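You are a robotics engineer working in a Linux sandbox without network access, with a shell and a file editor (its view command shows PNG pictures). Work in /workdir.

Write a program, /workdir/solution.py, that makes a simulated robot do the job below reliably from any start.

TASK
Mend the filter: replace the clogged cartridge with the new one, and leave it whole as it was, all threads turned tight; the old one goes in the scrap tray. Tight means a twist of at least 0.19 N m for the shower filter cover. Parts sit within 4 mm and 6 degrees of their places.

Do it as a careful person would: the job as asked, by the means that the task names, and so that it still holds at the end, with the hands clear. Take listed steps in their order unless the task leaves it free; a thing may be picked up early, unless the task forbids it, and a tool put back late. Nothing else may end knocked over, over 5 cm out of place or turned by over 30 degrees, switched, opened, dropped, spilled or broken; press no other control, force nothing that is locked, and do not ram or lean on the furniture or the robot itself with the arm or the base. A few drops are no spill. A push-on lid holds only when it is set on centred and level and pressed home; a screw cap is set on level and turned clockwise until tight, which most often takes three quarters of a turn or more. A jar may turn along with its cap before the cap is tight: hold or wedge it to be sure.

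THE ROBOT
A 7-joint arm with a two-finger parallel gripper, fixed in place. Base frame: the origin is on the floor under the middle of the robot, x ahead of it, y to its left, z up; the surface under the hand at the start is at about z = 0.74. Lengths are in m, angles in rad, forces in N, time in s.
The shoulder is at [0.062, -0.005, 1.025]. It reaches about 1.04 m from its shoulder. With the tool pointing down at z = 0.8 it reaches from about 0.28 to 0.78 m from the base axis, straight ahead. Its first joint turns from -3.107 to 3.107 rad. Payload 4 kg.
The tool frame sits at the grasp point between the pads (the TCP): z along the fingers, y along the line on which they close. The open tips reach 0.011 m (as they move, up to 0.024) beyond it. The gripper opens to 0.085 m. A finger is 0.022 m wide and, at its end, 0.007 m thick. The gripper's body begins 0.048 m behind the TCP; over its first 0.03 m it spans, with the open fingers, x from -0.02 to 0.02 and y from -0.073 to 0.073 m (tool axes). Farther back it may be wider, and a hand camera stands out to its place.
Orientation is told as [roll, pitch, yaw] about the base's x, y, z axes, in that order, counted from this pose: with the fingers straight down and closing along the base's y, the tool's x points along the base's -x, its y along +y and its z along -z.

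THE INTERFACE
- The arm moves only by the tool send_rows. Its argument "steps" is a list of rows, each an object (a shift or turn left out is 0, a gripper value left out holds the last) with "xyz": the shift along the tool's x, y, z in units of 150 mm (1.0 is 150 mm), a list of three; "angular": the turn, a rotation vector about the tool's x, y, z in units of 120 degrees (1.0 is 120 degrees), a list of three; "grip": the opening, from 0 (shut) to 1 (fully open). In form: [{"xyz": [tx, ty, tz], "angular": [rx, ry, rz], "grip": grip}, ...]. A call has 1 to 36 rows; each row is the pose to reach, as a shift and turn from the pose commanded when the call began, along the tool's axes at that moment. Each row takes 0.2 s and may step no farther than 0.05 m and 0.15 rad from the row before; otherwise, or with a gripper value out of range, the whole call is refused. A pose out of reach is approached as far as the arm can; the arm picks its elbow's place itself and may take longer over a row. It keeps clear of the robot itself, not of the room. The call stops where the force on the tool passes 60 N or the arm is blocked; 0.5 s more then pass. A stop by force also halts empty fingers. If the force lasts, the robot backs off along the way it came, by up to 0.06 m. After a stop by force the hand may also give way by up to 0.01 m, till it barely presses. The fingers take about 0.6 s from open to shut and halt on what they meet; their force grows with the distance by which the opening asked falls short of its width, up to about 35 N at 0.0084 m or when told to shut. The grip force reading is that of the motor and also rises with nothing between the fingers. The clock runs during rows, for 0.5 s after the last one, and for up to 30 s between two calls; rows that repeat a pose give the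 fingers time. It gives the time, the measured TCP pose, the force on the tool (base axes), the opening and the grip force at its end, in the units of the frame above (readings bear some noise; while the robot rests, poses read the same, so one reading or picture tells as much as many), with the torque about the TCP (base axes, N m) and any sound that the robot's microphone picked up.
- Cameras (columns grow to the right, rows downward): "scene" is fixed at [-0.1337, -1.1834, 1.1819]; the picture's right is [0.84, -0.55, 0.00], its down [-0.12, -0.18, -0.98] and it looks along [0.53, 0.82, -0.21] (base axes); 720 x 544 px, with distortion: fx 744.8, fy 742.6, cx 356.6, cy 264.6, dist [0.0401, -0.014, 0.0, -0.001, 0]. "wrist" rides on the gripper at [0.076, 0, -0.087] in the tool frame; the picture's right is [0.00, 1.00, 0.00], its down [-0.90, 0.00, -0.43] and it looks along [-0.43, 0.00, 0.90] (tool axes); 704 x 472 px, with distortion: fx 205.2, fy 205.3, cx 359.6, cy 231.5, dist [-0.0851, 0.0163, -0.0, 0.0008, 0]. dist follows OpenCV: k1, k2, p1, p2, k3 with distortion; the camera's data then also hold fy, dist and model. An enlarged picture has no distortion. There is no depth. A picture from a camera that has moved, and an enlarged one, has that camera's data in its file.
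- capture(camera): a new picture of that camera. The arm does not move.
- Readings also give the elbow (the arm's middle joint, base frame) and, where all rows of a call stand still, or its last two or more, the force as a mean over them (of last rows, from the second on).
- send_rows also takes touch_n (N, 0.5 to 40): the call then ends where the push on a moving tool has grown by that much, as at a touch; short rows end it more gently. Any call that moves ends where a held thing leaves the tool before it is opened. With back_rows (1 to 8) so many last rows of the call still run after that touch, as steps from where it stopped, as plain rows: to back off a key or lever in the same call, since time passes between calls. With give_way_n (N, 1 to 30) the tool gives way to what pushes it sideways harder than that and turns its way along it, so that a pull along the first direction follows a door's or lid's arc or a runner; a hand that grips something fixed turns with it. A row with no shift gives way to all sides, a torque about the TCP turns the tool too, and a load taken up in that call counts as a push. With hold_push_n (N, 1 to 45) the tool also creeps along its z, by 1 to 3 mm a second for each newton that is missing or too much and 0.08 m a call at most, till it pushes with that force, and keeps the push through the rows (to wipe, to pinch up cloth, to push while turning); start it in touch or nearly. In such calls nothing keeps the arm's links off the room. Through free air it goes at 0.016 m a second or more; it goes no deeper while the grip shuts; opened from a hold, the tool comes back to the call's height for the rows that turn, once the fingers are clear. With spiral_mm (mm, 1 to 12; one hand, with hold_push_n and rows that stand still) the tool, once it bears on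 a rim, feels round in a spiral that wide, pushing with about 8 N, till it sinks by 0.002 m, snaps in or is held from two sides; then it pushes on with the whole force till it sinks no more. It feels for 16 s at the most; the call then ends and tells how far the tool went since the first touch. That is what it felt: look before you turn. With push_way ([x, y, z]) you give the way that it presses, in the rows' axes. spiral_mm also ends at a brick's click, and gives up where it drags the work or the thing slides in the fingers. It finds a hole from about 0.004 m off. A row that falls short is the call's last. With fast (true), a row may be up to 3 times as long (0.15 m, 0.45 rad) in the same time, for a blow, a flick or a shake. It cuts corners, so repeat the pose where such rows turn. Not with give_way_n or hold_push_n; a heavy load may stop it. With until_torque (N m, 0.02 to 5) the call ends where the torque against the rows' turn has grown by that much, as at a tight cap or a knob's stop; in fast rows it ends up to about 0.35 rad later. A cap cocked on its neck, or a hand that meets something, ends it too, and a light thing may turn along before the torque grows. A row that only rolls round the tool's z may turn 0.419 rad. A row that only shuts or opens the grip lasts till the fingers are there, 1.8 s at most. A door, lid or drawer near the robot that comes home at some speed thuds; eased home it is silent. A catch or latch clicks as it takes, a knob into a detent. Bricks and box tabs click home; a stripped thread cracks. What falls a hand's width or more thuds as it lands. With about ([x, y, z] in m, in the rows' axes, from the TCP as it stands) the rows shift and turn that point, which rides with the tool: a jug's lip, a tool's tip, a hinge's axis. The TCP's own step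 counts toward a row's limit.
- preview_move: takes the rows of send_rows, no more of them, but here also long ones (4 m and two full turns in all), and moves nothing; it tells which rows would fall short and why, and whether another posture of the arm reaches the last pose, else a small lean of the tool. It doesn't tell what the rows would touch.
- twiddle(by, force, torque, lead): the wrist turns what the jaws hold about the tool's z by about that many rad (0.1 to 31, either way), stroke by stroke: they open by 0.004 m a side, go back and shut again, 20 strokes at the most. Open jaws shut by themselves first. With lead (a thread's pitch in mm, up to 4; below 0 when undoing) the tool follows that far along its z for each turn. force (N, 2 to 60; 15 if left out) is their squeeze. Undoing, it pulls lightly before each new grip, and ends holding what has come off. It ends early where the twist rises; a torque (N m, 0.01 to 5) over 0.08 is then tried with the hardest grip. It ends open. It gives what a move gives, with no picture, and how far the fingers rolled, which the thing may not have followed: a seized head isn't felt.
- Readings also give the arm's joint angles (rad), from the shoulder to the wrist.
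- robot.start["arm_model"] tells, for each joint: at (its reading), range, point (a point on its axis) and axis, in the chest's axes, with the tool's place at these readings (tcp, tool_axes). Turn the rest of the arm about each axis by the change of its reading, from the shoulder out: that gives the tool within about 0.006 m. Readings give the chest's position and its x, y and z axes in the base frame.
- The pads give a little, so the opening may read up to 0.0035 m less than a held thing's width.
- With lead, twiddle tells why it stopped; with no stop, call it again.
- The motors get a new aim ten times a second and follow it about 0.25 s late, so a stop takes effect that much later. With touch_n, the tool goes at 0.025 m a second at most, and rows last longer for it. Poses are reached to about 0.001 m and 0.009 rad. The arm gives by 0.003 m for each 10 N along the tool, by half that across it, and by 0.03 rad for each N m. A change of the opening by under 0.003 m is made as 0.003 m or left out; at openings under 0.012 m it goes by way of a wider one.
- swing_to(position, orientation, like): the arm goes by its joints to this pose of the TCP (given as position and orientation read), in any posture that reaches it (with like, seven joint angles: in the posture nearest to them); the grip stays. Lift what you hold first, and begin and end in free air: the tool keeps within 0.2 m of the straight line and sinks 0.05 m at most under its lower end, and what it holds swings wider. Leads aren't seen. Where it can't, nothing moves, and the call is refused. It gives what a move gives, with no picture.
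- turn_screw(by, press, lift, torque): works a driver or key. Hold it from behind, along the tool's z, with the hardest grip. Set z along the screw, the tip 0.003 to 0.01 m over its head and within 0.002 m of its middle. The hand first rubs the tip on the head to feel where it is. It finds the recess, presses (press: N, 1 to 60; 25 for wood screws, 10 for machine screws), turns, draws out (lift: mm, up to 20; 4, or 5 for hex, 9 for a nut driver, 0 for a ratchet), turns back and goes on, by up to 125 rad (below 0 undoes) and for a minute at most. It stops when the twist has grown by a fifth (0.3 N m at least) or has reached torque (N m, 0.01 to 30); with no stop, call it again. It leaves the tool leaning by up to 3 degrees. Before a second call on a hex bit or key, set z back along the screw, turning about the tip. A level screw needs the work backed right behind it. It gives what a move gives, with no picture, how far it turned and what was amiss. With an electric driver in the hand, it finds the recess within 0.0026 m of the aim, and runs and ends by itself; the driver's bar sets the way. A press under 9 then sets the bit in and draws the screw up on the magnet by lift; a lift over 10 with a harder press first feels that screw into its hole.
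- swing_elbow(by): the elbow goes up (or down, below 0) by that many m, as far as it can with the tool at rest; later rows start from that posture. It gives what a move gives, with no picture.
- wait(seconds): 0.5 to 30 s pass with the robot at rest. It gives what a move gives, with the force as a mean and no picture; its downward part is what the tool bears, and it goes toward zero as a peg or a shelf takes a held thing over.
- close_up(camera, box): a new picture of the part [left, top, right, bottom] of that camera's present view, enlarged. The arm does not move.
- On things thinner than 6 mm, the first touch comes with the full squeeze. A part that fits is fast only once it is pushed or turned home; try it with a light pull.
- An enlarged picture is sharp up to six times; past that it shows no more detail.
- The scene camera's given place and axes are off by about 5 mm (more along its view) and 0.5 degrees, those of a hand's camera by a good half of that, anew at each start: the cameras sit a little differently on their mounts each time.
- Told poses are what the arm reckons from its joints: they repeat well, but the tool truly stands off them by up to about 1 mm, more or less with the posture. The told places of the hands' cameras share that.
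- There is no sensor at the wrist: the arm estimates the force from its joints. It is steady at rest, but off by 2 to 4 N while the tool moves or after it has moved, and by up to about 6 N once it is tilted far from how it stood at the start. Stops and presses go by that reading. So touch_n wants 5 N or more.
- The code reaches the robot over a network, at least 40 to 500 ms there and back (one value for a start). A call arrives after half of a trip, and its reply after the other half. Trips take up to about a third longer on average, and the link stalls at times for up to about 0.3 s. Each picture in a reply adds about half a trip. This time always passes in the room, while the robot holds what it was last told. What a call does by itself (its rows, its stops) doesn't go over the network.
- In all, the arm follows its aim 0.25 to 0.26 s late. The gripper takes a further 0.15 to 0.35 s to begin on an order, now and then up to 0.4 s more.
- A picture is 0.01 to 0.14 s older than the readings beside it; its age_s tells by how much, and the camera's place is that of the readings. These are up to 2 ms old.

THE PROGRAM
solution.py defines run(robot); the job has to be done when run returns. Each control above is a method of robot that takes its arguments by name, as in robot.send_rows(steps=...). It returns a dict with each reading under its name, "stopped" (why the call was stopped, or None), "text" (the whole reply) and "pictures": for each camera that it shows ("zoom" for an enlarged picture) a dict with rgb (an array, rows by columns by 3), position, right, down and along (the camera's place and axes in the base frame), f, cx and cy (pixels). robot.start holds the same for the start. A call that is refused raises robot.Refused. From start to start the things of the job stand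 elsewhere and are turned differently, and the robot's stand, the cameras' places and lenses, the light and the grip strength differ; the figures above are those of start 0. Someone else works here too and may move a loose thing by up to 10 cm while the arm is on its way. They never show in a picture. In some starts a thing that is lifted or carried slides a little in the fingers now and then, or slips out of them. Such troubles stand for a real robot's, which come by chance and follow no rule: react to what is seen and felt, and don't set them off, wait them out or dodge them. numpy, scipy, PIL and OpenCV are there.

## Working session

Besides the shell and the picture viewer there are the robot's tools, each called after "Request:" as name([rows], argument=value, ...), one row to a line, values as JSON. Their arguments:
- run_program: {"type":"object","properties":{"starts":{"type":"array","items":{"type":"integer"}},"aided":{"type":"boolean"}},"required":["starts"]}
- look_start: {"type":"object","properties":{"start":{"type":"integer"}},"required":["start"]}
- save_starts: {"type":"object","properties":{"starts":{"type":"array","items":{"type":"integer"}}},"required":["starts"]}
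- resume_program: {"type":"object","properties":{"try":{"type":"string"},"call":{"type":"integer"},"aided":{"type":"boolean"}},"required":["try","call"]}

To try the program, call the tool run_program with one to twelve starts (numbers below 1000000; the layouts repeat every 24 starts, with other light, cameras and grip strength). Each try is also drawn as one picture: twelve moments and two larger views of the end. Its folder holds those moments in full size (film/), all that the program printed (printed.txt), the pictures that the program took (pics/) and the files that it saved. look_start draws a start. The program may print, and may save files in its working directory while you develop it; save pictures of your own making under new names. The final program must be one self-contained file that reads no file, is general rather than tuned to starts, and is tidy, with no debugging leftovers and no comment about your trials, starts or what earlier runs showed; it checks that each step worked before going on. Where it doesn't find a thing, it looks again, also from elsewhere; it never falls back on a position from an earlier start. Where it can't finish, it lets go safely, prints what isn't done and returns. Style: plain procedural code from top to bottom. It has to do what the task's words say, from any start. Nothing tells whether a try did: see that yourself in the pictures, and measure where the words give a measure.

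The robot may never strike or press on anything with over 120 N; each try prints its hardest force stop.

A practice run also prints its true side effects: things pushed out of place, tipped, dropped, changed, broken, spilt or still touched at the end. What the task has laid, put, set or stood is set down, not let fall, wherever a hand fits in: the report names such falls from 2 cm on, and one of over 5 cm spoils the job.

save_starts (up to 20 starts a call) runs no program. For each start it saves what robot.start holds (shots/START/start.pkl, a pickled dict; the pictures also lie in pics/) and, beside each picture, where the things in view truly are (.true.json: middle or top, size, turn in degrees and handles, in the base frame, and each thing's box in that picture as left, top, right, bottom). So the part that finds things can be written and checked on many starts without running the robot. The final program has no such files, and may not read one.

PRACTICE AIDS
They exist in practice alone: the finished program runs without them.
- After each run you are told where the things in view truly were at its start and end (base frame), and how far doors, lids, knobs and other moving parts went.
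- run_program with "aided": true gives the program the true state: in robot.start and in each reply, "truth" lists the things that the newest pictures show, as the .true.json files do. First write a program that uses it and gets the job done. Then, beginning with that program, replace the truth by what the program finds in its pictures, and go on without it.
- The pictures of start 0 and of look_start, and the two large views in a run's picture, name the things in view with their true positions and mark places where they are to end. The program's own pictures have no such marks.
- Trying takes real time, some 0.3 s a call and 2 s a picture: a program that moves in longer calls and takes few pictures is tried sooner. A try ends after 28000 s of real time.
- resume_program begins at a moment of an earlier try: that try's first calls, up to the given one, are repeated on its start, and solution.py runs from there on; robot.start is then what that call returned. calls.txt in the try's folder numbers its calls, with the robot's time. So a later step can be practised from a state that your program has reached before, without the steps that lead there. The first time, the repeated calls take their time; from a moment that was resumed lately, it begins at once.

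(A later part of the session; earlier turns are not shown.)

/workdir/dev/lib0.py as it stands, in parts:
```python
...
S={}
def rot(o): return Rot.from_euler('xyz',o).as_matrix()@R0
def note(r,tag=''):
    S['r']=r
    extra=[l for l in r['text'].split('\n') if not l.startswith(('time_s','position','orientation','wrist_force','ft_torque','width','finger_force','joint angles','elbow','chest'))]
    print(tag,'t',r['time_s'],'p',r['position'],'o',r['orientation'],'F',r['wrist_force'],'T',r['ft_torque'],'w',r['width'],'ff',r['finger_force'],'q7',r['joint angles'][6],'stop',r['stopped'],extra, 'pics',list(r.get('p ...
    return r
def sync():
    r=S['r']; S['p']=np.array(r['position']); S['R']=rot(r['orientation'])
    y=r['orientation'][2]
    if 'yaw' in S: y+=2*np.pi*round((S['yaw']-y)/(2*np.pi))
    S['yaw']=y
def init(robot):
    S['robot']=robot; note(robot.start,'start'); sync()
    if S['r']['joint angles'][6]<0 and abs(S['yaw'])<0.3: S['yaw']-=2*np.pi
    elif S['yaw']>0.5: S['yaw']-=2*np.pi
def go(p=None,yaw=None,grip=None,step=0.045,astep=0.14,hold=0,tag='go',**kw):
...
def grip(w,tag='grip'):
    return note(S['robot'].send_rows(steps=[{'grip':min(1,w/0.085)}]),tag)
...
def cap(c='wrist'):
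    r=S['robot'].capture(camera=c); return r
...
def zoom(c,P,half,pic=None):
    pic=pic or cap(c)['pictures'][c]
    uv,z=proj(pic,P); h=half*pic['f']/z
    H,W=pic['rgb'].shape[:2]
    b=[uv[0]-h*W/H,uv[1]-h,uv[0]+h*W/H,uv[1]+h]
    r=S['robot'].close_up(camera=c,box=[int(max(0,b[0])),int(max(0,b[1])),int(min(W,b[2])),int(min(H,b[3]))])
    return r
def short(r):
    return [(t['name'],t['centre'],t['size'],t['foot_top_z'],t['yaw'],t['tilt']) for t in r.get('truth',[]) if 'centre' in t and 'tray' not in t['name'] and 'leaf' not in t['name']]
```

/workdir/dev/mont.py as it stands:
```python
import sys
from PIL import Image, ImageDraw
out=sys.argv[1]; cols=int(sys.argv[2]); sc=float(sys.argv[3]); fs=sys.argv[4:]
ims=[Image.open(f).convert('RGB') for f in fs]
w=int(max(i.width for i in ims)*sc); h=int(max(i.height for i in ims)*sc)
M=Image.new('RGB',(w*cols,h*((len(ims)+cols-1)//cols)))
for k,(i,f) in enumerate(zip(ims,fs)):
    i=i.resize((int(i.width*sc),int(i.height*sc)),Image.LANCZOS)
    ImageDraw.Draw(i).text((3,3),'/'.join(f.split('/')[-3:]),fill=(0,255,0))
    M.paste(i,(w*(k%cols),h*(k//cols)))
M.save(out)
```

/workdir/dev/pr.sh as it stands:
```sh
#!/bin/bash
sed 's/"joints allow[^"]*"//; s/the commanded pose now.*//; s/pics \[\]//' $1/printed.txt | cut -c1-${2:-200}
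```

Request:
resume_program(try="005_start0", call=104, aided=true)

```text
start 0: the program ran to its end; ended at 252 s after 44 calls; force stops 0; side effects: sf pad is still touched; picture: runs/008_start0/film.png
truly, at the start (base frame, m): new cartridge middle [0.517, -0.099, 0.773], turned 66.0 degrees; shower filter cover middle [0.615, -0.05, 0.827], turned -90.0 degrees; scrap tray top [0.62, 0.27, 0.744], turned -90.0 degrees; scrap tray middle [0.62, 0.27, 0.755], turned -90.0 degrees
truly, at the end (base frame, m): new cartridge middle [0.517, -0.099, 0.773], turned 66.0 degrees; sediment pad middle [0.622, -0.05, 0.852], turned -88.0 degrees; shower filter cover middle [0.561, 0.1, 0.782], turned 31.0 degrees; clogged cartridge middle [0.62, -0.05, 0.821], turned -89.0 degrees; shower filter housing middle [0.617, -0.05, 0.774], turned -90.0 degrees; leaflet middle [0.738, -0.337, 0.873], turned -92.0 degrees; scrap tray middle [0.62, 0.27, 0.755], turned -90.0 degrees
men', [0.62, -0.049, 0.837], -88.0, 2), ('clogged', [0.618, -0.05, 0.806], -88.0, 2), ('shower ', [0.616, -0.05, 0.773], -89.0, 2)]
go t 239.8 p [0.621, -0.0487, 0.8558] o [-0.017, 0.002, -1.576] F [-4.1, 0.4, -2.1] T [0.03, 0.25, -0.07] w 0.0461 ff 33.6 q7 1.642 stop None ['mean force: [-4.05, 0.36, -2.26]', "joints allow a turn about the tool's z of: [5.411, -2.094]"] pics []
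    lift [('sedimen', [0.62, -0.049, 0.837], -88.0, 2), ('clogged', [0.618, -0.05, 0.806], -88.0, 3), ('shower ', [0.616, -0.05, 0.773], -89.0, 3)]
go t 241.8 p [0.6211, -0.0488, 0.8561] o [-0.017, 0.002, -1.576] F [-3.4, 0.3, -3.6] T [0.01, 0.23, -0.06] w 0.0461 ff 33.5 q7 1.642 stop None ['mean force: [-3.5, 0.28, -3.69]', "joints allow a turn about the tool's z of: [5.411, -1.92]"] pics []
    lift [('sedimen', [0.621, -0.049, 0.837], -88.0, 2), ('clogged', [0.618, -0.05, 0.806], -89.0, 3), ('shower ', [0.616, -0.05, 0.773], -90.0, 3)]
go t 243.9 p [0.6215, -0.0489, 0.8587] o [-0.016, 0.003, -1.575] F [-3.2, 1.3, -3.6] T [0.08, 0.1, 0.06] w 0.0461 ff 34.3 q7 1.644 stop None ['mean force: [-3.2, 1.3, -3.53]', "joints allow a turn about the tool's z of: [5.411, -1.92]"] pics []
    lift [('sedimen', [0.621, -0.049, 0.84], -88.0, 2), ('clogged', [0.619, -0.05, 0.809], -89.0, 3), ('shower ', [0.616, -0.05, 0.773], -90.0, 3)]
go t 246.0 p [0.622, -0.0492, 0.8612] o [-0.012, 0.002, -1.575] F [-2.1, 0.7, -3.8] T [0.09, 0.25, -0.13] w 0.0461 ff 33.8 q7 1.644 stop None ['mean force: [-2.31, 0.72, -4.0]', "joints allow a turn about the tool's z of: [5.411, -1.92]"] pics []
    lift [('sedimen', [0.622, -0.05, 0.842], -88.0, 2), ('clogged', [0.619, -0.05, 0.811], -89.0, 3), ('shower ', [0.616, -0.05, 0.773], -90.0, 5)]
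go t 248.3 p [0.6226, -0.049, 0.8645] o [-0.01, 0.0, -1.575] F [-1.9, 0.0, -3.0] T [0.1, 0.28, -0.13] w 0.0461 ff 33.6 q7 1.642 stop None ['mean force: [-1.87, 0.01, -3.02]', "joints allow a turn about the tool's z of: [5.411, -1.92]"] pics []
    lift [('sedimen', [0.622, -0.05, 0.846], -88.0, 2), ('clogged', [0.62, -0.05, 0.815], -89.0, 3), ('shower ', [0.617, -0.05, 0.774], -90.0, 5)]
go t 251.0 p [0.6229, -0.0496, 0.8712] o [-0.007, 0.002, -1.574] F [-1.8, 0.6, -1.9] T [0.23, 0.42, -0.11] w 0.0461 ff 34.3 q7 1.644 stop None ['mean force: [-1.94, 0.5, -1.94]', "joints allow a turn about the tool's z of: [5.411, -1.92]"] pics []
    lift [('sedimen', [0.622, -0.05, 0.852], -88.0, 2), ('clogged', [0.62, -0.05, 0.821], -89.0, 3), ('shower ', [0.617, -0.05, 0.774], -90.0, 5)]
```

```bash
cd /workdir; dev/pr.sh $(ls -d runs/* | tail -1) 150 | sed 's/ w 0.*//'
```

```text
start t 210.8 p [0.6155, -0.0701, 0.9203] o [0.0, -0.002, -1.574] F [0.2, 1.3, 0.7] T [-0.19, 0.02, -0.02]
go t 212.6 p [0.6146, -0.0498, 0.8798] o [0.0, -0.002, -1.576] F [0.6, 0.2, 0.0] T [-0.11, 0.07, 0.07]
go t 213.9 p [0.615, -0.0497, 0.8549] o [-0.002, -0.002, -1.574] F [1.1, 0.5, 1.4] T [-0.2, -0.04, -0.01]
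grip t 215.9 p [0.6149, -0.0497, 0.8551] o [0.0, -0.002, -1.574] F [0.9, 0.4, 1.3] T [-0.21, -0.04, 0.04]
    gripped [('sedimen', [0.615, -0.05, 0.836], -87.0, 0), ('clogged', [0.615, -0.05, 0.805], -87.0, 0), ('shower ', [0.615, -0.05, 0.772], -87.0, 0)]
go t 217.6 p [0.616, -0.0504, 0.8549] o [0.0, -0.002, -1.576] F [0.5, 0.1, 0.9] T [-0.21, -0.08, 0.02]
    side [('sedimen', [0.615, -0.051, 0.836], -87.0, 0), ('clogged', [0.615, -0.051, 0.805], -87.0, 0), ('shower ', [0.615, -0.05, 0.772], -87.0, 0)]
go t 219.4 p [0.6172, -0.0496, 0.8551] o [0.0, -0.002, -1.574] F [-0.7, 0.5, 0.9] T [-0.07, -0.25, 0.03]
    side [('sedimen', [0.617, -0.05, 0.836], -87.0, 0), ('clogged', [0.616, -0.05, 0.805], -87.0, 0), ('shower ', [0.615, -0.05, 0.772], -87.0, 0)]
go t 221.1 p [0.6171, -0.0497, 0.8551] o [0.0, -0.002, -1.574] F [-0.4, 0.6, 0.9] T [-0.06, -0.23, 0.03]
    side [('sedimen', [0.617, -0.05, 0.836], -87.0, 0), ('clogged', [0.616, -0.05, 0.805], -87.0, 0), ('shower ', [0.615, -0.05, 0.772], -87.0, 0)]
go t 222.8 p [0.6178, -0.0495, 0.8551] o [-0.005, -0.003, -1.576] F [-2.7, -0.3, 1.3] T [-0.07, -0.02, -0.06]
    side [('sedimen', [0.617, -0.05, 0.836], -87.0, 0), ('clogged', [0.616, -0.05, 0.806], -87.0, 0), ('shower ', [0.615, -0.05, 0.772], -87.0, 0)]
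go t 224.5 p [0.6186, -0.0495, 0.8552] o [-0.011, -0.002, -1.574] F [-3.6, 0.4, 1.8] T [-0.01, 0.14, -0.09]
    side [('sedimen', [0.618, -0.05, 0.836], -87.0, 1), ('clogged', [0.617, -0.05, 0.806], -87.0, 1), ('shower ', [0.615, -0.05, 0.772], -87.0, 1)]
go t 226.2 p [0.6188, -0.0495, 0.8552] o [-0.012, 0.0, -1.576] F [-4.0, 0.4, 1.9] T [0.0, 0.18, -0.11]
    side [('sedimen', [0.618, -0.05, 0.836], -88.0, 1), ('clogged', [0.617, -0.05, 0.806], -87.0, 1), ('shower ', [0.615, -0.05, 0.772], -88.0, 1)]
go t 227.9 p [0.6194, -0.0497, 0.8554] o [-0.016, 0.002, -1.576] F [-5.3, 0.9, 2.3] T [0.05, 0.23, -0.11]
    side [('sedimen', [0.619, -0.05, 0.836], -88.0, 1), ('clogged', [0.617, -0.05, 0.806], -88.0, 1), ('shower ', [0.616, -0.05, 0.772], -88.0, 1)]
go t 229.7 p [0.62, -0.0488, 0.8554] o [-0.017, 0.002, -1.575] F [-5.8, 0.6, 2.7] T [0.06, 0.45, -0.04]
    side [('sedimen', [0.619, -0.049, 0.836], -88.0, 2), ('clogged', [0.618, -0.05, 0.806], -88.0, 2), ('shower ', [0.616, -0.05, 0.773], -88.0, 2)]
go t 231.4 p [0.6206, -0.0491, 0.8556] o [-0.019, 0.004, -1.574] F [-6.0, 0.8, 2.5] T [0.08, 0.37, -0.04]
    side [('sedimen', [0.62, -0.05, 0.837], -88.0, 2), ('clogged', [0.618, -0.05, 0.806], -88.0, 2), ('shower ', [0.616, -0.05, 0.773], -89.0, 2)]
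go t 234.1 p [0.6208, -0.049, 0.8556] o [-0.019, 0.002, -1.576] F [-5.9, 0.8, 2.5] T [0.07, 0.35, -0.08]
    lift [('sedimen', [0.62, -0.05, 0.837], -88.0, 2), ('clogged', [0.618, -0.05, 0.806], -88.0, 2), ('shower ', [0.616, -0.05, 0.773], -89.0, 2)]
go t 236.0 p [0.6208, -0.0489, 0.8556] o [-0.019, 0.002, -1.576] F [-5.1, 0.7, 0.9] T [0.03, 0.31, -0.08]
    lift [('sedimen', [0.62, -0.049, 0.837], -88.0, 2), ('clogged', [0.618, -0.05, 0.806], -88.0, 2), ('shower ', [0.616, -0.05, 0.773], -89.0, 2)]
go t 237.9 p [0.6209, -0.0488, 0.8557] o [-0.017, 0.002, -1.576] F [-4.5, 0.5, -0.7] T [0.02, 0.28, -0.07]
    lift [('sedimen', [0.62, -0.049, 0.837], -88.0, 2), ('clogged', [0.618, -0.05, 0.806], -88.0, 2), ('shower ', [0.616, -0.05, 0.773], -89.0, 2)]
go t 239.8 p [0.621, -0.0487, 0.8558] o [-0.017, 0.002, -1.576] F [-4.1, 0.4, -2.1] T [0.03, 0.25, -0.07]
    lift [('sedimen', [0.62, -0.049, 0.837], -88.0, 2), ('clogged', [0.618, -0.05, 0.806], -88.0, 3), ('shower ', [0.616, -0.05, 0.773], -89.0, 3)]
go t 241.8 p [0.6211, -0.0488, 0.8561] o [-0.017, 0.002, -1.576] F [-3.4, 0.3, -3.6] T [0.01, 0.23, -0.06]
    lift [('sedimen', [0.621, -0.049, 0.837], -88.0, 2), ('clogged', [0.618, -0.05, 0.806], -89.0, 3), ('shower ', [0.616, -0.05, 0.773], -90.0, 3)]
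go t 243.9 p [0.6215, -0.0489, 0.8587] o [-0.016, 0.003, -1.575] F [-3.2, 1.3, -3.6] T [0.08, 0.1, 0.06]
    lift [('sedimen', [0.621, -0.049, 0.84], -88.0, 2), ('clogged', [0.619, -0.05, 0.809], -89.0, 3), ('shower ', [0.616, -0.05, 0.773], -90.0, 3)]
go t 246.0 p [0.622, -0.0492, 0.8612] o [-0.012, 0.002, -1.575] F [-2.1, 0.7, -3.8] T [0.09, 0.25, -0.13]
    lift [('sedimen', [0.622, -0.05, 0.842], -88.0, 2), ('clogged', [0.619, -0.05, 0.811], -89.0, 3), ('shower ', [0.616, -0.05, 0.773], -90.0, 5)]
go t 248.3 p [0.6226, -0.049, 0.8645] o [-0.01, 0.0, -1.575] F [-1.9, 0.0, -3.0] T [0.1, 0.28, -0.13]
    lift [('sedimen', [0.622, -0.05, 0.846], -88.0, 2), ('clogged', [0.62, -0.05, 0.815], -89.0, 3), ('shower ', [0.617, -0.05, 0.774], -90.0, 5)]
go t 251.0 p [0.6229, -0.0496, 0.8712] o [-0.007, 0.002, -1.574] F [-1.8, 0.6, -1.9] T [0.23, 0.42, -0.11]
    lift [('sedimen', [0.622, -0.05, 0.852], -88.0, 2), ('clogged', [0.62, -0.05, 0.821], -89.0, 3), ('shower ', [0.617, -0.05, 0.774], -90.0, 5)]
```

```bash
cd /workdir; cat > dev/e5.py <<'E'
def tr(tag):
    r=cap('scene'); print('   ',tag,[(s[0][:7],s[1],s[2],s[4],s[5]) for s in short(r) if s[0][:3] in('sed','clo')])
def run(robot):
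    init(robot)
    c=np.array([0.615,-0.05])
    go([c[0],c[1],0.88],grip=0.07/0.085)
    go([c[0],c[1],0.828],step=0.01)
    grip(0)
    tr('gripped')
    go([c[0],c[1],0.9],step=0.01)
    go([0.55,0.1,1.1])
    for k in range(5):
        r=note(robot.send_rows(steps=[{'angular':[0.5*(i+1)/5/2.094*SG,0,0]} for i in range(5)]),'tip')
        tr('tip')
    note(robot.wait(seconds=2),'w'); tr('w')
    zoom('wrist',S['r']['position'],0.04)
SG=1
E
cat dev/lib0.py dev/e5.py > solution.py; python3 -c "
import sys; sys.path.insert(0,'dev')
from lib0 import *
R=rot([0,0,-np.pi/2]); print((R@Rot.from_rotvec([1.5,0,0]).as_matrix())[:,2])"
```

```text
[-9.97494987e-01 -2.21488380e-16 -7.07372017e-02]
```

```bash
cd /workdir; sed -i 's/^SG=1/SG=-1/; s/go(\[0.55,0.1,1.1\])/go([0.62,0.1,1.2])/' dev/e5.py; cat dev/lib0.py dev/e5.py > solution.py
```

```text
(no output)
```

Request:
resume_program(try="005_start0", call=104, aided=true)

```text
start 0: the program ran to its end; ended at 239 s after 20 calls; force stops 0; side effects: sf clogged is still touched; picture: runs/009_start0/film.png
truly, at the start (base frame, m): new cartridge middle [0.517, -0.099, 0.773], turned 66.0 degrees; shower filter cover middle [0.615, -0.05, 0.827], turned -90.0 degrees; scrap tray top [0.62, 0.27, 0.744], turned -90.0 degrees; scrap tray middle [0.62, 0.27, 0.755], turned -90.0 degrees
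truly, at the end (base frame, m): new cartridge middle [0.517, -0.099, 0.773], turned 66.0 degrees; sediment pad middle [0.614, 0.084, 1.164], turned -92.0 degrees; shower filter cover middle [0.561, 0.1, 0.782], turned 31.0 degrees; clogged cartridge middle [0.632, 0.084, 1.189], turned -92.0 degrees; shower filter housing middle [0.615, -0.05, 0.772], turned -88.0 degrees
ut the tool's z of: [5.411, -2.094]"] pics []
go t 221.7 p [0.6186, 0.0859, 1.1714] o [0.002, 0.0, -1.573] F [-0.1, 1.4, -2.0] T [-0.21, 0.02, 0.0] w 0.054 ff 34.6 q7 1.414 stop None ['out of reach, approached as far as the arm can: row 8 (row 8: joint 6 at its end (1 is at the shoulder); short by 0.032 m and 0.0 rad)', "joints allow a turn about the tool's z of: [4.538, -1.745]"] pics []
tip t 223.7 p [0.6177, 0.0869, 1.1717] o [0.501, 0.0, -1.575] F [1.3, 1.1, -1.1] T [-0.38, 0.08, -0.22] w 0.054 ff 34.6 q7 1.328 stop None ["joints allow a turn about the tool's z of: [5.236, -1.745]"] pics []
    tip [('sedimen', [0.614, 0.086, 1.178], [0.048, 0.046, 0.01], -88.0, 29), ('clogged', [0.628, 0.086, 1.152], [0.054, 0.054, 0.067], -88.0, 29)]
tip t 226.0 p [0.6181, 0.0866, 1.1715] o [1.009, 0.002, -1.574] F [0.4, 2.7, -1.3] T [-0.46, 0.12, -0.37] w 0.054 ff 34.6 q7 0.616 stop None ["joints allow a turn about the tool's z of: [3.665, -2.443]"] pics []
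    tip [('sedimen', [0.611, 0.086, 1.175], [0.048, 0.046, 0.01], -89.0, 58), ('clogged', [0.637, 0.086, 1.159], [0.054, 0.054, 0.067], -89.0, 58)]
tip t 229.6 p [0.6178, 0.0862, 1.171] o [1.504, 0.0, -1.57] F [1.3, 1.8, 0.6] T [-0.44, 0.38, -0.08] w 0.054 ff 33.8 q7 -1.304 stop None ["joints allow a turn about the tool's z of: [1.92, -4.538]"] pics []
    tip [('sedimen', [0.61, 0.086, 1.171], [0.048, 0.046, 0.01], -90.0, 86), ('clogged', [0.64, 0.086, 1.169], [0.054, 0.054, 0.067], -90.0, 86)]
tip t 231.8 p [0.6183, 0.0858, 1.1708] o [2.0, 0.0, -1.574] F [1.0, 2.9, 2.5] T [-0.38, 0.58, -0.49] w 0.054 ff 35.1 q7 -1.66 stop None ["joints allow a turn about the tool's z of: [1.92, -6.283]"] pics []
    tip [('sedimen', [0.61, 0.085, 1.167], [0.048, 0.046, 0.01], -91.0, 115), ('clogged', [0.638, 0.085, 1.18], [0.054, 0.054, 0.067], -91.0, 115)]
tip t 234.7 p [0.6187, 0.0854, 1.1709] o [2.505, 0.0, -1.567] F [0.1, 3.3, 2.5] T [-0.09, 0.47, -0.18] w 0.054 ff 34.8 q7 -2.293 stop None ["joints allow a turn about the tool's z of: [0.698, -5.76]"] pics []
    tip [('sedimen', [0.614, 0.083, 1.164], [0.048, 0.046, 0.01], -92.0, 143), ('clogged', [0.632, 0.083, 1.189], [0.054, 0.054, 0.067], -92.0, 143)]
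w t 237.8 p [0.6186, 0.0843, 1.1713] o [2.505, 0.0, -1.569] F [0.1, 2.9, 2.2] T [-0.2, 0.6, -0.3] w 0.054 ff 34.6 q7 -2.295 stop None ['mean force: [0.1, 2.91, 2.23]'] pics []
    w [('sedimen', [0.614, 0.084, 1.164], [0.048, 0.046, 0.01], -92.0, 143), ('clogged', [0.632, 0.084, 1.189], [0.054, 0.054, 0.067], -92.0, 143)]
```

```bash
cd /workdir; dev/pr.sh $(ls -d runs/* | tail -1) 170
```

```text
start t 210.8 p [0.6155, -0.0701, 0.9203] o [0.0, -0.002, -1.574] F [0.2, 1.3, 0.7] T [-0.19, 0.02, -0.02] w 0.0848 ff 0.0 q7 1.686 stop None ['8.51 times; it has an f, c
go t 212.6 p [0.6145, -0.0496, 0.8802] o [0.0, -0.002, -1.576] F [0.5, 0.5, 0.0] T [-0.1, 0.08, 0.04] w 0.07 ff 0.0 q7 1.646 stop None [] 
go t 214.5 p [0.6146, -0.0497, 0.8276] o [-0.002, -0.002, -1.574] F [0.2, 0.0, 0.1] T [0.04, 0.12, 0.2] w 0.07 ff 0.0 q7 1.641 stop None [] 
grip t 216.5 p [0.6148, -0.0498, 0.8278] o [0.0, -0.002, -1.574] F [0.0, -0.1, 0.2] T [0.05, 0.07, 0.21] w 0.054 ff 35.0 q7 1.641 stop None ['mean force: [0.1, 0.01, 0.22
    gripped [('sedimen', [0.614, -0.05, 0.836], [0.048, 0.046, 0.01], -87.0, 0), ('clogged', [0.614, -0.05, 0.805], [0.054, 0.054, 0.067], -87.0, 0)]
go t 219.2 p [0.6143, -0.05, 0.9001] o [0.0, -0.002, -1.574] F [0.1, -0.5, -2.1] T [0.04, -0.05, -0.03] w 0.054 ff 35.0 q7 1.639 stop None [] 
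go t 221.7 p [0.6186, 0.0859, 1.1714] o [0.002, 0.0, -1.573] F [-0.1, 1.4, -2.0] T [-0.21, 0.02, 0.0] w 0.054 ff 34.6 q7 1.414 stop None ['out of reach, approached as far
tip t 223.7 p [0.6177, 0.0869, 1.1717] o [0.501, 0.0, -1.575] F [1.3, 1.1, -1.1] T [-0.38, 0.08, -0.22] w 0.054 ff 34.6 q7 1.328 stop None [] 
    tip [('sedimen', [0.614, 0.086, 1.178], [0.048, 0.046, 0.01], -88.0, 29), ('clogged', [0.628, 0.086, 1.152], [0.054, 0.054, 0.067], -88.0, 29)]
tip t 226.0 p [0.6181, 0.0866, 1.1715] o [1.009, 0.002, -1.574] F [0.4, 2.7, -1.3] T [-0.46, 0.12, -0.37] w 0.054 ff 34.6 q7 0.616 stop None [] 
    tip [('sedimen', [0.611, 0.086, 1.175], [0.048, 0.046, 0.01], -89.0, 58), ('clogged', [0.637, 0.086, 1.159], [0.054, 0.054, 0.067], -89.0, 58)]
tip t 229.6 p [0.6178, 0.0862, 1.171] o [1.504, 0.0, -1.57] F [1.3, 1.8, 0.6] T [-0.44, 0.38, -0.08] w 0.054 ff 33.8 q7 -1.304 stop None [] 
    tip [('sedimen', [0.61, 0.086, 1.171], [0.048, 0.046, 0.01], -90.0, 86), ('clogged', [0.64, 0.086, 1.169], [0.054, 0.054, 0.067], -90.0, 86)]
tip t 231.8 p [0.6183, 0.0858, 1.1708] o [2.0, 0.0, -1.574] F [1.0, 2.9, 2.5] T [-0.38, 0.58, -0.49] w 0.054 ff 35.1 q7 -1.66 stop None [] 
    tip [('sedimen', [0.61, 0.085, 1.167], [0.048, 0.046, 0.01], -91.0, 115), ('clogged', [0.638, 0.085, 1.18], [0.054, 0.054, 0.067], -91.0, 115)]
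tip t 234.7 p [0.6187, 0.0854, 1.1709] o [2.505, 0.0, -1.567] F [0.1, 3.3, 2.5] T [-0.09, 0.47, -0.18] w 0.054 ff 34.8 q7 -2.293 stop None [] 
    tip [('sedimen', [0.614, 0.083, 1.164], [0.048, 0.046, 0.01], -92.0, 143), ('clogged', [0.632, 0.083, 1.189], [0.054, 0.054, 0.067], -92.0, 143)]
w t 237.8 p [0.6186, 0.0843, 1.1713] o [2.505, 0.0, -1.569] F [0.1, 2.9, 2.2] T [-0.2, 0.6, -0.3] w 0.054 ff 34.6 q7 -2.295 stop None ['mean force: [0.1, 2.91, 2.23]'] 
    w [('sedimen', [0.614, 0.084, 1.164], [0.048, 0.046, 0.01], -92.0, 143), ('clogged', [0.632, 0.084, 1.189], [0.054, 0.054, 0.067], -92.0, 143)]
```

```bash
cd /workdir; cat > dev/e5.py <<'E'
def tr(tag):
    r=cap('scene'); print('   ',tag,[(s[0][:7],s[1],s[4],s[5]) for s in short(r) if s[0][:3] in('sed','clo') or 'hous' in s[0]])
def run(robot):
    init(robot)
    c=np.array([0.615,-0.05])
    go([c[0],c[1],0.88],grip=0.06/0.085)
    go([c[0],c[1],0.855],step=0.01)
    grip(0)
    tr('gripped')
    go([c[0],c[1],0.859],step=0.002)
    go([c[0]+0.005,c[1],0.859],step=0.002); tr('side')
    for k in range(6):
        go([c[0]+0.005,c[1],0.859+0.002*(k+1)],-np.pi/2+(0.8 if k%2==0 else -0.8)); tr('twist')
    zoom('scene',[c[0],c[1],0.81],0.05)
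    go([c[0],c[1],0.868],-np.pi/2); tr('mid')
    for amp in (0.01,0.02,0.04,0.08):
        rows=[{'xyz':[0,0,-amp/0.15*(i%2==0)]} for i in range(8)]
        note(robot.send_rows(steps=rows,fast=True),'shake'); tr('shake')
E
cat dev/lib0.py dev/e5.py > solution.py
```

```text
(no output)
```

Request:
resume_program(try="005_start0", call=104, aided=true)

```text
start 0: the program ran to its end; ended at 255 s after 31 calls; force stops 0; side effects: sf pad is still touched; picture: runs/010_start0/film.png
truly, at the start (base frame, m): new cartridge middle [0.517, -0.099, 0.773], turned 66.0 degrees; shower filter cover middle [0.615, -0.05, 0.827], turned -90.0 degrees; scrap tray top [0.62, 0.27, 0.744], turned -90.0 degrees; scrap tray middle [0.62, 0.27, 0.755], turned -90.0 degrees
truly, at the end (base frame, m): new cartridge middle [0.517, -0.099, 0.773], turned 66.0 degrees; sediment pad middle [0.614, -0.05, 0.848], turned -89.0 degrees; shower filter cover middle [0.561, 0.1, 0.782], turned 31.0 degrees; clogged cartridge middle [0.615, -0.05, 0.818], turned -89.0 degrees; shower filter housing middle [0.615, -0.05, 0.772], turned -90.0 degrees; leaflet middle [0.738, -0.337, 0.873], turned -92.0 degrees; scrap tray middle [0.62, 0.27, 0.755], turned -90.0 degrees
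o [-0.003, 0.002, -0.771] F [-0.8, 0.9, -1.8] T [-0.16, 0.12, 0.07] w 0.0461 ff 33.6 q7 2.335 stop None ["joints allow a turn about the tool's z of: [6.283, -1.222]"] pics []
    twist [('sedimen', [0.62, -0.05, 0.849], -43.0, 1), ('clogged', [0.619, -0.05, 0.818], -43.0, 2), ('shower ', [0.616, -0.05, 0.773], -90.0, 4)]
go t 239.0 p [0.6195, -0.05, 0.8705] o [-0.004, -0.004, -2.37] F [0.3, 0.1, -2.5] T [-0.1, -0.01, -0.03] w 0.0461 ff 34.0 q7 0.965 stop None ["joints allow a turn about the tool's z of: [4.538, -2.793]"] pics []
    twist [('sedimen', [0.618, -0.05, 0.852], -134.0, 1), ('clogged', [0.617, -0.05, 0.821], -134.0, 2), ('shower ', [0.615, -0.05, 0.772], -91.0, 0)]
go t 242.1 p [0.6151, -0.0502, 0.8678] o [0.005, 0.004, -1.565] F [0.3, 0.1, -2.0] T [0.07, 0.02, -0.05] w 0.0461 ff 33.7 q7 1.651 stop None ["joints allow a turn about the tool's z of: [5.411, -2.094]"] pics []
    mid [('sedimen', [0.615, -0.051, 0.849], -88.0, 0), ('clogged', [0.614, -0.051, 0.818], -89.0, 1), ('shower ', [0.615, -0.05, 0.772], -88.0, 0)]
shake t 244.8 p [0.6152, -0.0497, 0.8679] o [0.004, 0.002, -1.567] F [0.8, 0.1, -1.2] T [-0.01, 0.06, 0.19] w 0.0461 ff 33.8 q7 1.66 stop None ["joints allow a turn about the tool's z of: [5.411, -2.094]"] pics []
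    shake [('sedimen', [0.615, -0.05, 0.849], -88.0, 0), ('clogged', [0.615, -0.05, 0.818], -89.0, 0), ('shower ', [0.615, -0.05, 0.772], -88.0, 0)]
shake t 247.6 p [0.6147, -0.0498, 0.8679] o [0.0, 0.002, -1.567] F [1.0, 0.1, -1.4] T [0.13, 0.07, -0.05] w 0.0461 ff 33.2 q7 1.655 stop None ["joints allow a turn about the tool's z of: [5.411, -2.094]"] pics []
    shake [('sedimen', [0.614, -0.051, 0.849], -89.0, 0), ('clogged', [0.615, -0.05, 0.818], -89.0, 1), ('shower ', [0.615, -0.05, 0.772], -88.0, 0)]
shake t 250.5 p [0.615, -0.0505, 0.8687] o [0.002, 0.002, -1.567] F [0.4, 0.0, -2.3] T [0.02, 0.01, 0.02] w 0.0461 ff 33.8 q7 1.662 stop None ["joints allow a turn about the tool's z of: [5.411, -2.094]"] pics []
    shake [('sedimen', [0.614, -0.051, 0.849], -89.0, 0), ('clogged', [0.615, -0.05, 0.818], -89.0, 0), ('shower ', [0.615, -0.05, 0.772], -90.0, 0)]
shake t 254.1 p [0.6147, -0.0497, 0.8666] o [0.0, 0.002, -1.567] F [0.2, -1.0, -1.4] T [0.12, -0.15, -0.09] w 0.0461 ff 33.7 q7 1.651 stop None ["joints allow a turn about the tool's z of: [5.411, -2.094]"] pics []
    shake [('sedimen', [0.614, -0.05, 0.848], -89.0, 0), ('clogged', [0.615, -0.05, 0.818], -89.0, 0), ('shower ', [0.615, -0.05, 0.772], -90.0, 0)]
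```

```bash
cd /workdir; dev/pr.sh $(ls -d runs/* | tail -1) 160
```

```text
start t 210.8 p [0.6155, -0.0701, 0.9203] o [0.0, -0.002, -1.574] F [0.2, 1.3, 0.7] T [-0.19, 0.02, -0.02] w 0.0848 ff 0.0 q7 1.686 stop None ['8.51 times; it h
go t 212.6 p [0.6146, -0.0498, 0.8803] o [0.0, -0.002, -1.576] F [0.5, 0.4, 0.0] T [-0.09, 0.07, 0.04] w 0.0599 ff 0.0 q7 1.646 stop None [] 
go t 213.9 p [0.6144, -0.0493, 0.8548] o [0.0, -0.002, -1.574] F [1.3, 0.7, 1.4] T [-0.13, -0.07, 0.02] w 0.0599 ff 0.0 q7 1.642 stop None [] 
grip t 215.9 p [0.6145, -0.0497, 0.8548] o [-0.002, -0.002, -1.574] F [1.4, 0.5, 1.2] T [-0.15, -0.04, 0.01] w 0.0464 ff 35.1 q7 1.644 stop None ['mean force: [
    gripped [('sedimen', [0.614, -0.05, 0.836], -88.0, 0), ('clogged', [0.614, -0.05, 0.805], -88.0, 0), ('shower ', [0.615, -0.05, 0.772], -87.0, 0)]
go t 217.6 p [0.6151, -0.0503, 0.8581] o [0.0, -0.002, -1.576] F [-0.2, 0.4, -2.2] T [-0.24, -0.08, 0.07] w 0.0461 ff 35.1 q7 1.644 stop None [] 
go t 219.0 p [0.6181, -0.0495, 0.8587] o [-0.011, 0.0, -1.574] F [-3.0, 0.3, -0.5] T [-0.01, 0.08, -0.03] w 0.0461 ff 34.6 q7 1.644 stop None [] 
    side [('sedimen', [0.617, -0.05, 0.84], -88.0, 1), ('clogged', [0.617, -0.05, 0.809], -88.0, 1), ('shower ', [0.616, -0.05, 0.773], -88.0, 2)]
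go t 221.4 p [0.6181, -0.0502, 0.8599] o [-0.005, 0.007, -0.768] F [-2.5, -0.8, -1.0] T [-0.11, 0.23, -0.13] w 0.0461 ff 33.7 q7 2.339 stop None [] 
    twist [('sedimen', [0.619, -0.05, 0.841], -42.0, 1), ('clogged', [0.618, -0.05, 0.81], -43.0, 1), ('shower ', [0.616, -0.05, 0.773], -88.0, 3)]
go t 224.9 p [0.6194, -0.0494, 0.8622] o [0.002, -0.005, -2.372] F [-0.3, -0.5, -2.2] T [0.17, 0.14, 0.19] w 0.0461 ff 33.8 q7 0.963 stop None [] 
    twist [('sedimen', [0.618, -0.05, 0.843], -134.0, 1), ('clogged', [0.618, -0.05, 0.813], -134.0, 1), ('shower ', [0.616, -0.05, 0.772], -91.0, 1)]
go t 228.4 p [0.619, -0.05, 0.8645] o [0.0, 0.005, -0.775] F [-2.9, 0.8, -2.2] T [-0.49, -0.05, -0.04] w 0.0461 ff 33.8 q7 2.339 stop None [] 
    twist [('sedimen', [0.62, -0.05, 0.846], -43.0, 1), ('clogged', [0.619, -0.05, 0.815], -43.0, 1), ('shower ', [0.616, -0.05, 0.773], -90.0, 5)]
go t 232.0 p [0.6199, -0.05, 0.8668] o [-0.002, -0.005, -2.37] F [-1.3, 0.8, -1.4] T [-0.1, 0.04, 0.04] w 0.0461 ff 33.5 q7 0.97 stop None [] 
    twist [('sedimen', [0.619, -0.05, 0.848], -134.0, 1), ('clogged', [0.618, -0.05, 0.817], -134.0, 2), ('shower ', [0.616, -0.05, 0.772], -91.0, 1)]
go t 235.5 p [0.6194, -0.0498, 0.8683] o [-0.003, 0.002, -0.771] F [-0.8, 0.9, -1.8] T [-0.16, 0.12, 0.07] w 0.0461 ff 33.6 q7 2.335 stop None [] 
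    twist [('sedimen', [0.62, -0.05, 0.849], -43.0, 1), ('clogged', [0.619, -0.05, 0.818], -43.0, 2), ('shower ', [0.616, -0.05, 0.773], -90.0, 4)]
go t 239.0 p [0.6195, -0.05, 0.8705] o [-0.004, -0.004, -2.37] F [0.3, 0.1, -2.5] T [-0.1, -0.01, -0.03] w 0.0461 ff 34.0 q7 0.965 stop None [] 
    twist [('sedimen', [0.618, -0.05, 0.852], -134.0, 1), ('clogged', [0.617, -0.05, 0.821], -134.0, 2), ('shower ', [0.615, -0.05, 0.772], -91.0, 0)]
go t 242.1 p [0.6151, -0.0502, 0.8678] o [0.005, 0.004, -1.565] F [0.3, 0.1, -2.0] T [0.07, 0.02, -0.05] w 0.0461 ff 33.7 q7 1.651 stop None [] 
    mid [('sedimen', [0.615, -0.051, 0.849], -88.0, 0), ('clogged', [0.614, -0.051, 0.818], -89.0, 1), ('shower ', [0.615, -0.05, 0.772], -88.0, 0)]
shake t 244.8 p [0.6152, -0.0497, 0.8679] o [0.004, 0.002, -1.567] F [0.8, 0.1, -1.2] T [-0.01, 0.06, 0.19] w 0.0461 ff 33.8 q7 1.66 stop None [] 
    shake [('sedimen', [0.615, -0.05, 0.849], -88.0, 0), ('clogged', [0.615, -0.05, 0.818], -89.0, 0), ('shower ', [0.615, -0.05, 0.772], -88.0, 0)]
shake t 247.6 p [0.6147, -0.0498, 0.8679] o [0.0, 0.002, -1.567] F [1.0, 0.1, -1.4] T [0.13, 0.07, -0.05] w 0.0461 ff 33.2 q7 1.655 stop None [] 
    shake [('sedimen', [0.614, -0.051, 0.849], -89.0, 0), ('clogged', [0.615, -0.05, 0.818], -89.0, 1), ('shower ', [0.615, -0.05, 0.772], -88.0, 0)]
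shake t 250.5 p [0.615, -0.0505, 0.8687] o [0.002, 0.002, -1.567] F [0.4, 0.0, -2.3] T [0.02, 0.01, 0.02] w 0.0461 ff 33.8 q7 1.662 stop None [] 
    shake [('sedimen', [0.614, -0.051, 0.849], -89.0, 0), ('clogged', [0.615, -0.05, 0.818], -89.0, 0), ('shower ', [0.615, -0.05, 0.772], -90.0, 0)]
shake t 254.1 p [0.6147, -0.0497, 0.8666] o [0.0, 0.002, -1.567] F [0.2, -1.0, -1.4] T [0.12, -0.15, -0.09] w 0.0461 ff 33.7 q7 1.651 stop None [] 
    shake [('sedimen', [0.614, -0.05, 0.848], -89.0, 0), ('clogged', [0.615, -0.05, 0.818], -89.0, 0), ('shower ', [0.615, -0.05, 0.772], -90.0, 0)]
```

```bash
cd /workdir; cat >> dev/lib0.py <<'E'
def goR(p,Rt,grip=None,step=0.02,astep=0.05,hold=0,tag='goR',**kw):
    p0,R_0=S['p'],S['R']; p=np.array(p,float)
    rv=Rot.from_matrix(R_0.T@Rt).as_rotvec(); d=R_0.T@(p-p0)
    n=min(36-hold,max(1,math.ceil(np.linalg.norm(d)/step),math.ceil(np.linalg.norm(rv)/astep)))
    rows=[]
    for i in list(range(1,n+1))+[n]*hold:
        row={'xyz':list(d*i/n/0.15),'angular':list(rv*i/n/(2*np.pi/3))}
        if grip is not None: row['grip']=grip
        rows.append(row)
    r=note(S['robot'].send_rows(steps=rows,**kw),tag)
    if r['stopped']: sync()
    else: S['p']=p; S['R']=Rt
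    return r
def tr(tag):
    r=cap('scene'); print('   ',tag,[(s[0][:7],s[1],s[4],s[5]) for s in short(r) if s[0][:3] in('sed','clo') or 'hous' in s[0]])
E
cat > dev/e5.py <<'E'
def run(robot):
    init(robot)
    c=np.array([0.615,-0.05])
    go([c[0],c[1],0.88],grip=0.06/0.085)
    go([c[0],c[1],0.855],step=0.01)
    grip(0)
    tr('gripped')
    go([c[0],c[1],0.851],step=0.001,hold=2)
    p0=S['p'].copy(); Rb=S['R'].copy()
    piv=np.array([c[0]+0.023,c[1],0.831-0.004])
    for a in (2,4,6,8,10,13,16):
        Q=Rot.from_rotvec([0,np.radians(a),0]).as_matrix()
        goR(piv+Q@(p0-piv),Q@Rb,astep=0.02,hold=2); tr(a)
        if a in (4,8,16): zoom('scene',[c[0],c[1],0.82],0.04)
    goR(S['p']+[0,0,0.006],S['R'],step=0.002); tr('up')
    goR(S['p']+[0,0,0.01],S['R'],step=0.002); tr('up')
    zoom('scene',[c[0],c[1],0.82],0.04)
E
cat dev/lib0.py dev/e5.py > solution.py
```

```text
(no output)
```

Request:
resume_program(try="005_start0", call=104, aided=true)

```text
start 0: the program ran to its end; ended at 239 s after 31 calls; force stops 0; side effects: sf pad is still touched; picture: runs/011_start0/film.png
truly, at the start (base frame, m): new cartridge middle [0.517, -0.099, 0.773], turned 66.0 degrees; shower filter cover middle [0.615, -0.05, 0.827], turned -90.0 degrees; scrap tray top [0.62, 0.27, 0.744], turned -90.0 degrees; scrap tray middle [0.62, 0.27, 0.755], turned -90.0 degrees
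truly, at the end (base frame, m): new cartridge middle [0.517, -0.099, 0.773], turned 66.0 degrees; sediment pad middle [0.617, -0.051, 0.854], turned -89.0 degrees; shower filter cover middle [0.561, 0.1, 0.782], turned 31.0 degrees; clogged cartridge middle [0.615, -0.05, 0.805], turned -90.0 degrees; shower filter housing middle [0.615, -0.05, 0.772], turned -89.0 degrees; leaflet middle [0.738, -0.337, 0.873], turned -92.0 degrees; scrap tray middle [0.62, 0.27, 0.755], turned -90.0 degrees
bout the tool's z of: [5.411, -1.92]"] pics []
    6 [('sedimen', [0.618, -0.051, 0.838], -88.0, 4), ('clogged', [0.616, -0.051, 0.807], -88.0, 4), ('shower ', [0.615, -0.05, 0.772], -87.0, 0)]
goR t 226.4 p [0.6221, -0.0501, 0.8568] o [-0.117, -0.007, -1.576] F [3.3, -0.1, 2.3] T [-0.2, -0.54, 0.0] w 0.0461 ff 33.5 q7 1.635 stop None ['mean force: [3.26, -0.16, 2.29]', "joints allow a turn about the tool's z of: [5.236, -1.92]"] pics []
    8 [('sedimen', [0.62, -0.051, 0.838], -89.0, 6), ('clogged', [0.617, -0.05, 0.808], -89.0, 6), ('shower ', [0.615, -0.05, 0.772], -88.0, 0)]
goR t 229.1 p [0.6233, -0.0503, 0.8575] o [-0.15, -0.007, -1.576] F [2.9, 0.4, 1.6] T [-0.39, -0.74, 0.06] w 0.0461 ff 33.3 q7 1.634 stop None ['mean force: [3.05, 0.17, 1.63]', "joints allow a turn about the tool's z of: [5.236, -1.745]"] pics []
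    10 [('sedimen', [0.62, -0.051, 0.839], -89.0, 8), ('clogged', [0.617, -0.05, 0.808], -89.0, 6), ('shower ', [0.615, -0.05, 0.772], -88.0, 0)]
goR t 231.2 p [0.6244, -0.0508, 0.8584] o [-0.206, -0.004, -1.578] F [3.1, -1.1, 3.6] T [0.0, -0.57, -0.09] w 0.0461 ff 34.0 q7 1.637 stop None ['mean force: [3.21, -1.05, 3.43]', "joints allow a turn about the tool's z of: [5.236, -1.745]"] pics []
    13 [('sedimen', [0.62, -0.052, 0.84], -89.0, 11), ('clogged', [0.617, -0.05, 0.808], -89.0, 6), ('shower ', [0.615, -0.05, 0.772], -88.0, 0)]
goR t 233.3 p [0.6259, -0.0509, 0.8594] o [-0.26, -0.003, -1.574] F [1.8, -0.2, 4.0] T [-0.04, -0.54, -0.04] w 0.0461 ff 33.4 q7 1.641 stop None ['mean force: [2.19, -0.43, 4.61]', "joints allow a turn about the tool's z of: [5.236, -1.571]"] pics []
    16 [('sedimen', [0.621, -0.052, 0.841], -89.0, 14), ('clogged', [0.617, -0.051, 0.808], -89.0, 6), ('shower ', [0.615, -0.05, 0.772], -88.0, 0)]
goR t 235.9 p [0.6236, -0.0502, 0.8615] o [-0.27, -0.002, -1.574] F [1.8, -0.3, -2.3] T [-0.13, -0.44, 0.11] w 0.0461 ff 33.6 q7 1.639 stop None ["joints allow a turn about the tool's z of: [5.236, -1.571]"] pics []
    up [('sedimen', [0.618, -0.051, 0.844], -89.0, 14), ('clogged', [0.615, -0.05, 0.809], -90.0, 4), ('shower ', [0.614, -0.05, 0.772], -89.0, 1)]
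goR t 238.2 p [0.6226, -0.0501, 0.8726] o [-0.278, 0.0, -1.574] F [0.4, -0.9, -0.3] T [0.3, 0.01, -0.1] w 0.0461 ff 33.4 q7 1.641 stop None ["joints allow a turn about the tool's z of: [5.236, -1.571]"] pics []
    up [('sedimen', [0.617, -0.051, 0.854], -89.0, 15), ('clogged', [0.615, -0.05, 0.805], -90.0, 0), ('shower ', [0.615, -0.05, 0.772], -89.0, 0)]
```

```bash
cd /workdir; d=$(ls -d runs/* | tail -1); dev/pr.sh $d 160;  python3 dev/mont.py pics/m.png 2 0.8 $(ls $d/pics/*zoom.png | tail -4)
```

```text
start t 210.8 p [0.6155, -0.0701, 0.9203] o [0.0, -0.002, -1.574] F [0.2, 1.3, 0.7] T [-0.19, 0.02, -0.02] w 0.0848 ff 0.0 q7 1.686 stop None ['8.51 times; it h
go t 212.6 p [0.6146, -0.0498, 0.8798] o [0.0, -0.002, -1.576] F [0.6, 0.2, 0.0] T [-0.11, 0.07, 0.07] w 0.0599 ff 0.0 q7 1.646 stop None [] 
go t 213.9 p [0.615, -0.0497, 0.8549] o [-0.002, -0.002, -1.574] F [1.1, 0.5, 1.4] T [-0.2, -0.04, -0.01] w 0.0599 ff 0.0 q7 1.644 stop None [] 
grip t 215.9 p [0.6149, -0.0497, 0.8551] o [0.0, -0.002, -1.574] F [0.9, 0.4, 1.3] T [-0.21, -0.04, 0.04] w 0.0464 ff 35.1 q7 1.644 stop None ['mean force: [0.9
    gripped [('sedimen', [0.615, -0.05, 0.836], -87.0, 0), ('clogged', [0.615, -0.05, 0.805], -87.0, 0), ('shower ', [0.615, -0.05, 0.772], -87.0, 0)]
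go t 218.4 p [0.6151, -0.0497, 0.855] o [-0.002, -0.002, -1.574] F [-1.0, 0.6, 8.0] T [-0.21, 0.12, 0.02] w 0.0464 ff 34.4 q7 1.644 stop None ['mean force: [-0.
goR t 220.0 p [0.617, -0.0498, 0.8553] o [-0.023, 0.002, -1.576] F [0.0, -0.3, 4.7] T [-0.04, -0.17, 0.0] w 0.0464 ff 35.5 q7 1.644 stop None ['mean force: [-0.
    2 [('sedimen', [0.616, -0.05, 0.836], -87.0, 1), ('clogged', [0.616, -0.05, 0.806], -87.0, 1), ('shower ', [0.615, -0.05, 0.772], -87.0, 0)]
goR t 221.9 p [0.6184, -0.0503, 0.8561] o [-0.058, -0.002, -1.576] F [2.1, -0.3, 3.6] T [-0.27, -0.14, -0.05] w 0.0464 ff 34.5 q7 1.642 stop None ['mean force: 
    4 [('sedimen', [0.617, -0.051, 0.837], -88.0, 3), ('clogged', [0.616, -0.051, 0.807], -88.0, 3), ('shower ', [0.615, -0.05, 0.772], -87.0, 0)]
goR t 224.5 p [0.62, -0.0503, 0.8563] o [-0.085, -0.007, -1.576] F [3.3, -1.0, 2.9] T [-0.18, -0.39, -0.01] w 0.0461 ff 34.4 q7 1.637 stop None ['mean force: [3
    6 [('sedimen', [0.618, -0.051, 0.838], -88.0, 4), ('clogged', [0.616, -0.051, 0.807], -88.0, 4), ('shower ', [0.615, -0.05, 0.772], -87.0, 0)]
goR t 226.4 p [0.6221, -0.0501, 0.8568] o [-0.117, -0.007, -1.576] F [3.3, -0.1, 2.3] T [-0.2, -0.54, 0.0] w 0.0461 ff 33.5 q7 1.635 stop None ['mean force: [3.
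    8 [('sedimen', [0.62, -0.051, 0.838], -89.0, 6), ('clogged', [0.617, -0.05, 0.808], -89.0, 6), ('shower ', [0.615, -0.05, 0.772], -88.0, 0)]
goR t 229.1 p [0.6233, -0.0503, 0.8575] o [-0.15, -0.007, -1.576] F [2.9, 0.4, 1.6] T [-0.39, -0.74, 0.06] w 0.0461 ff 33.3 q7 1.634 stop None ['mean force: [3.
    10 [('sedimen', [0.62, -0.051, 0.839], -89.0, 8), ('clogged', [0.617, -0.05, 0.808], -89.0, 6), ('shower ', [0.615, -0.05, 0.772], -88.0, 0)]
goR t 231.2 p [0.6244, -0.0508, 0.8584] o [-0.206, -0.004, -1.578] F [3.1, -1.1, 3.6] T [0.0, -0.57, -0.09] w 0.0461 ff 34.0 q7 1.637 stop None ['mean force: [3
    13 [('sedimen', [0.62, -0.052, 0.84], -89.0, 11), ('clogged', [0.617, -0.05, 0.808], -89.0, 6), ('shower ', [0.615, -0.05, 0.772], -88.0, 0)]
goR t 233.3 p [0.6259, -0.0509, 0.8594] o [-0.26, -0.003, -1.574] F [1.8, -0.2, 4.0] T [-0.04, -0.54, -0.04] w 0.0461 ff 33.4 q7 1.641 stop None ['mean force: [
    16 [('sedimen', [0.621, -0.052, 0.841], -89.0, 14), ('clogged', [0.617, -0.051, 0.808], -89.0, 6), ('shower ', [0.615, -0.05, 0.772], -88.0, 0)]
goR t 235.9 p [0.6236, -0.0502, 0.8615] o [-0.27, -0.002, -1.574] F [1.8, -0.3, -2.3] T [-0.13, -0.44, 0.11] w 0.0461 ff 33.6 q7 1.639 stop None [] 
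    up [('sedimen', [0.618, -0.051, 0.844], -89.0, 14), ('clogged', [0.615, -0.05, 0.809], -90.0, 4), ('shower ', [0.614, -0.05, 0.772], -89.0, 1)]
goR t 238.2 p [0.6226, -0.0501, 0.8726] o [-0.278, 0.0, -1.574] F [0.4, -0.9, -0.3] T [0.3, 0.01, -0.1] w 0.0461 ff 33.4 q7 1.641 stop None [] 
    up [('sedimen', [0.617, -0.051, 0.854], -89.0, 15), ('clogged', [0.615, -0.05, 0.805], -90.0, 0), ('shower ', [0.615, -0.05, 0.772], -89.0, 0)]
```

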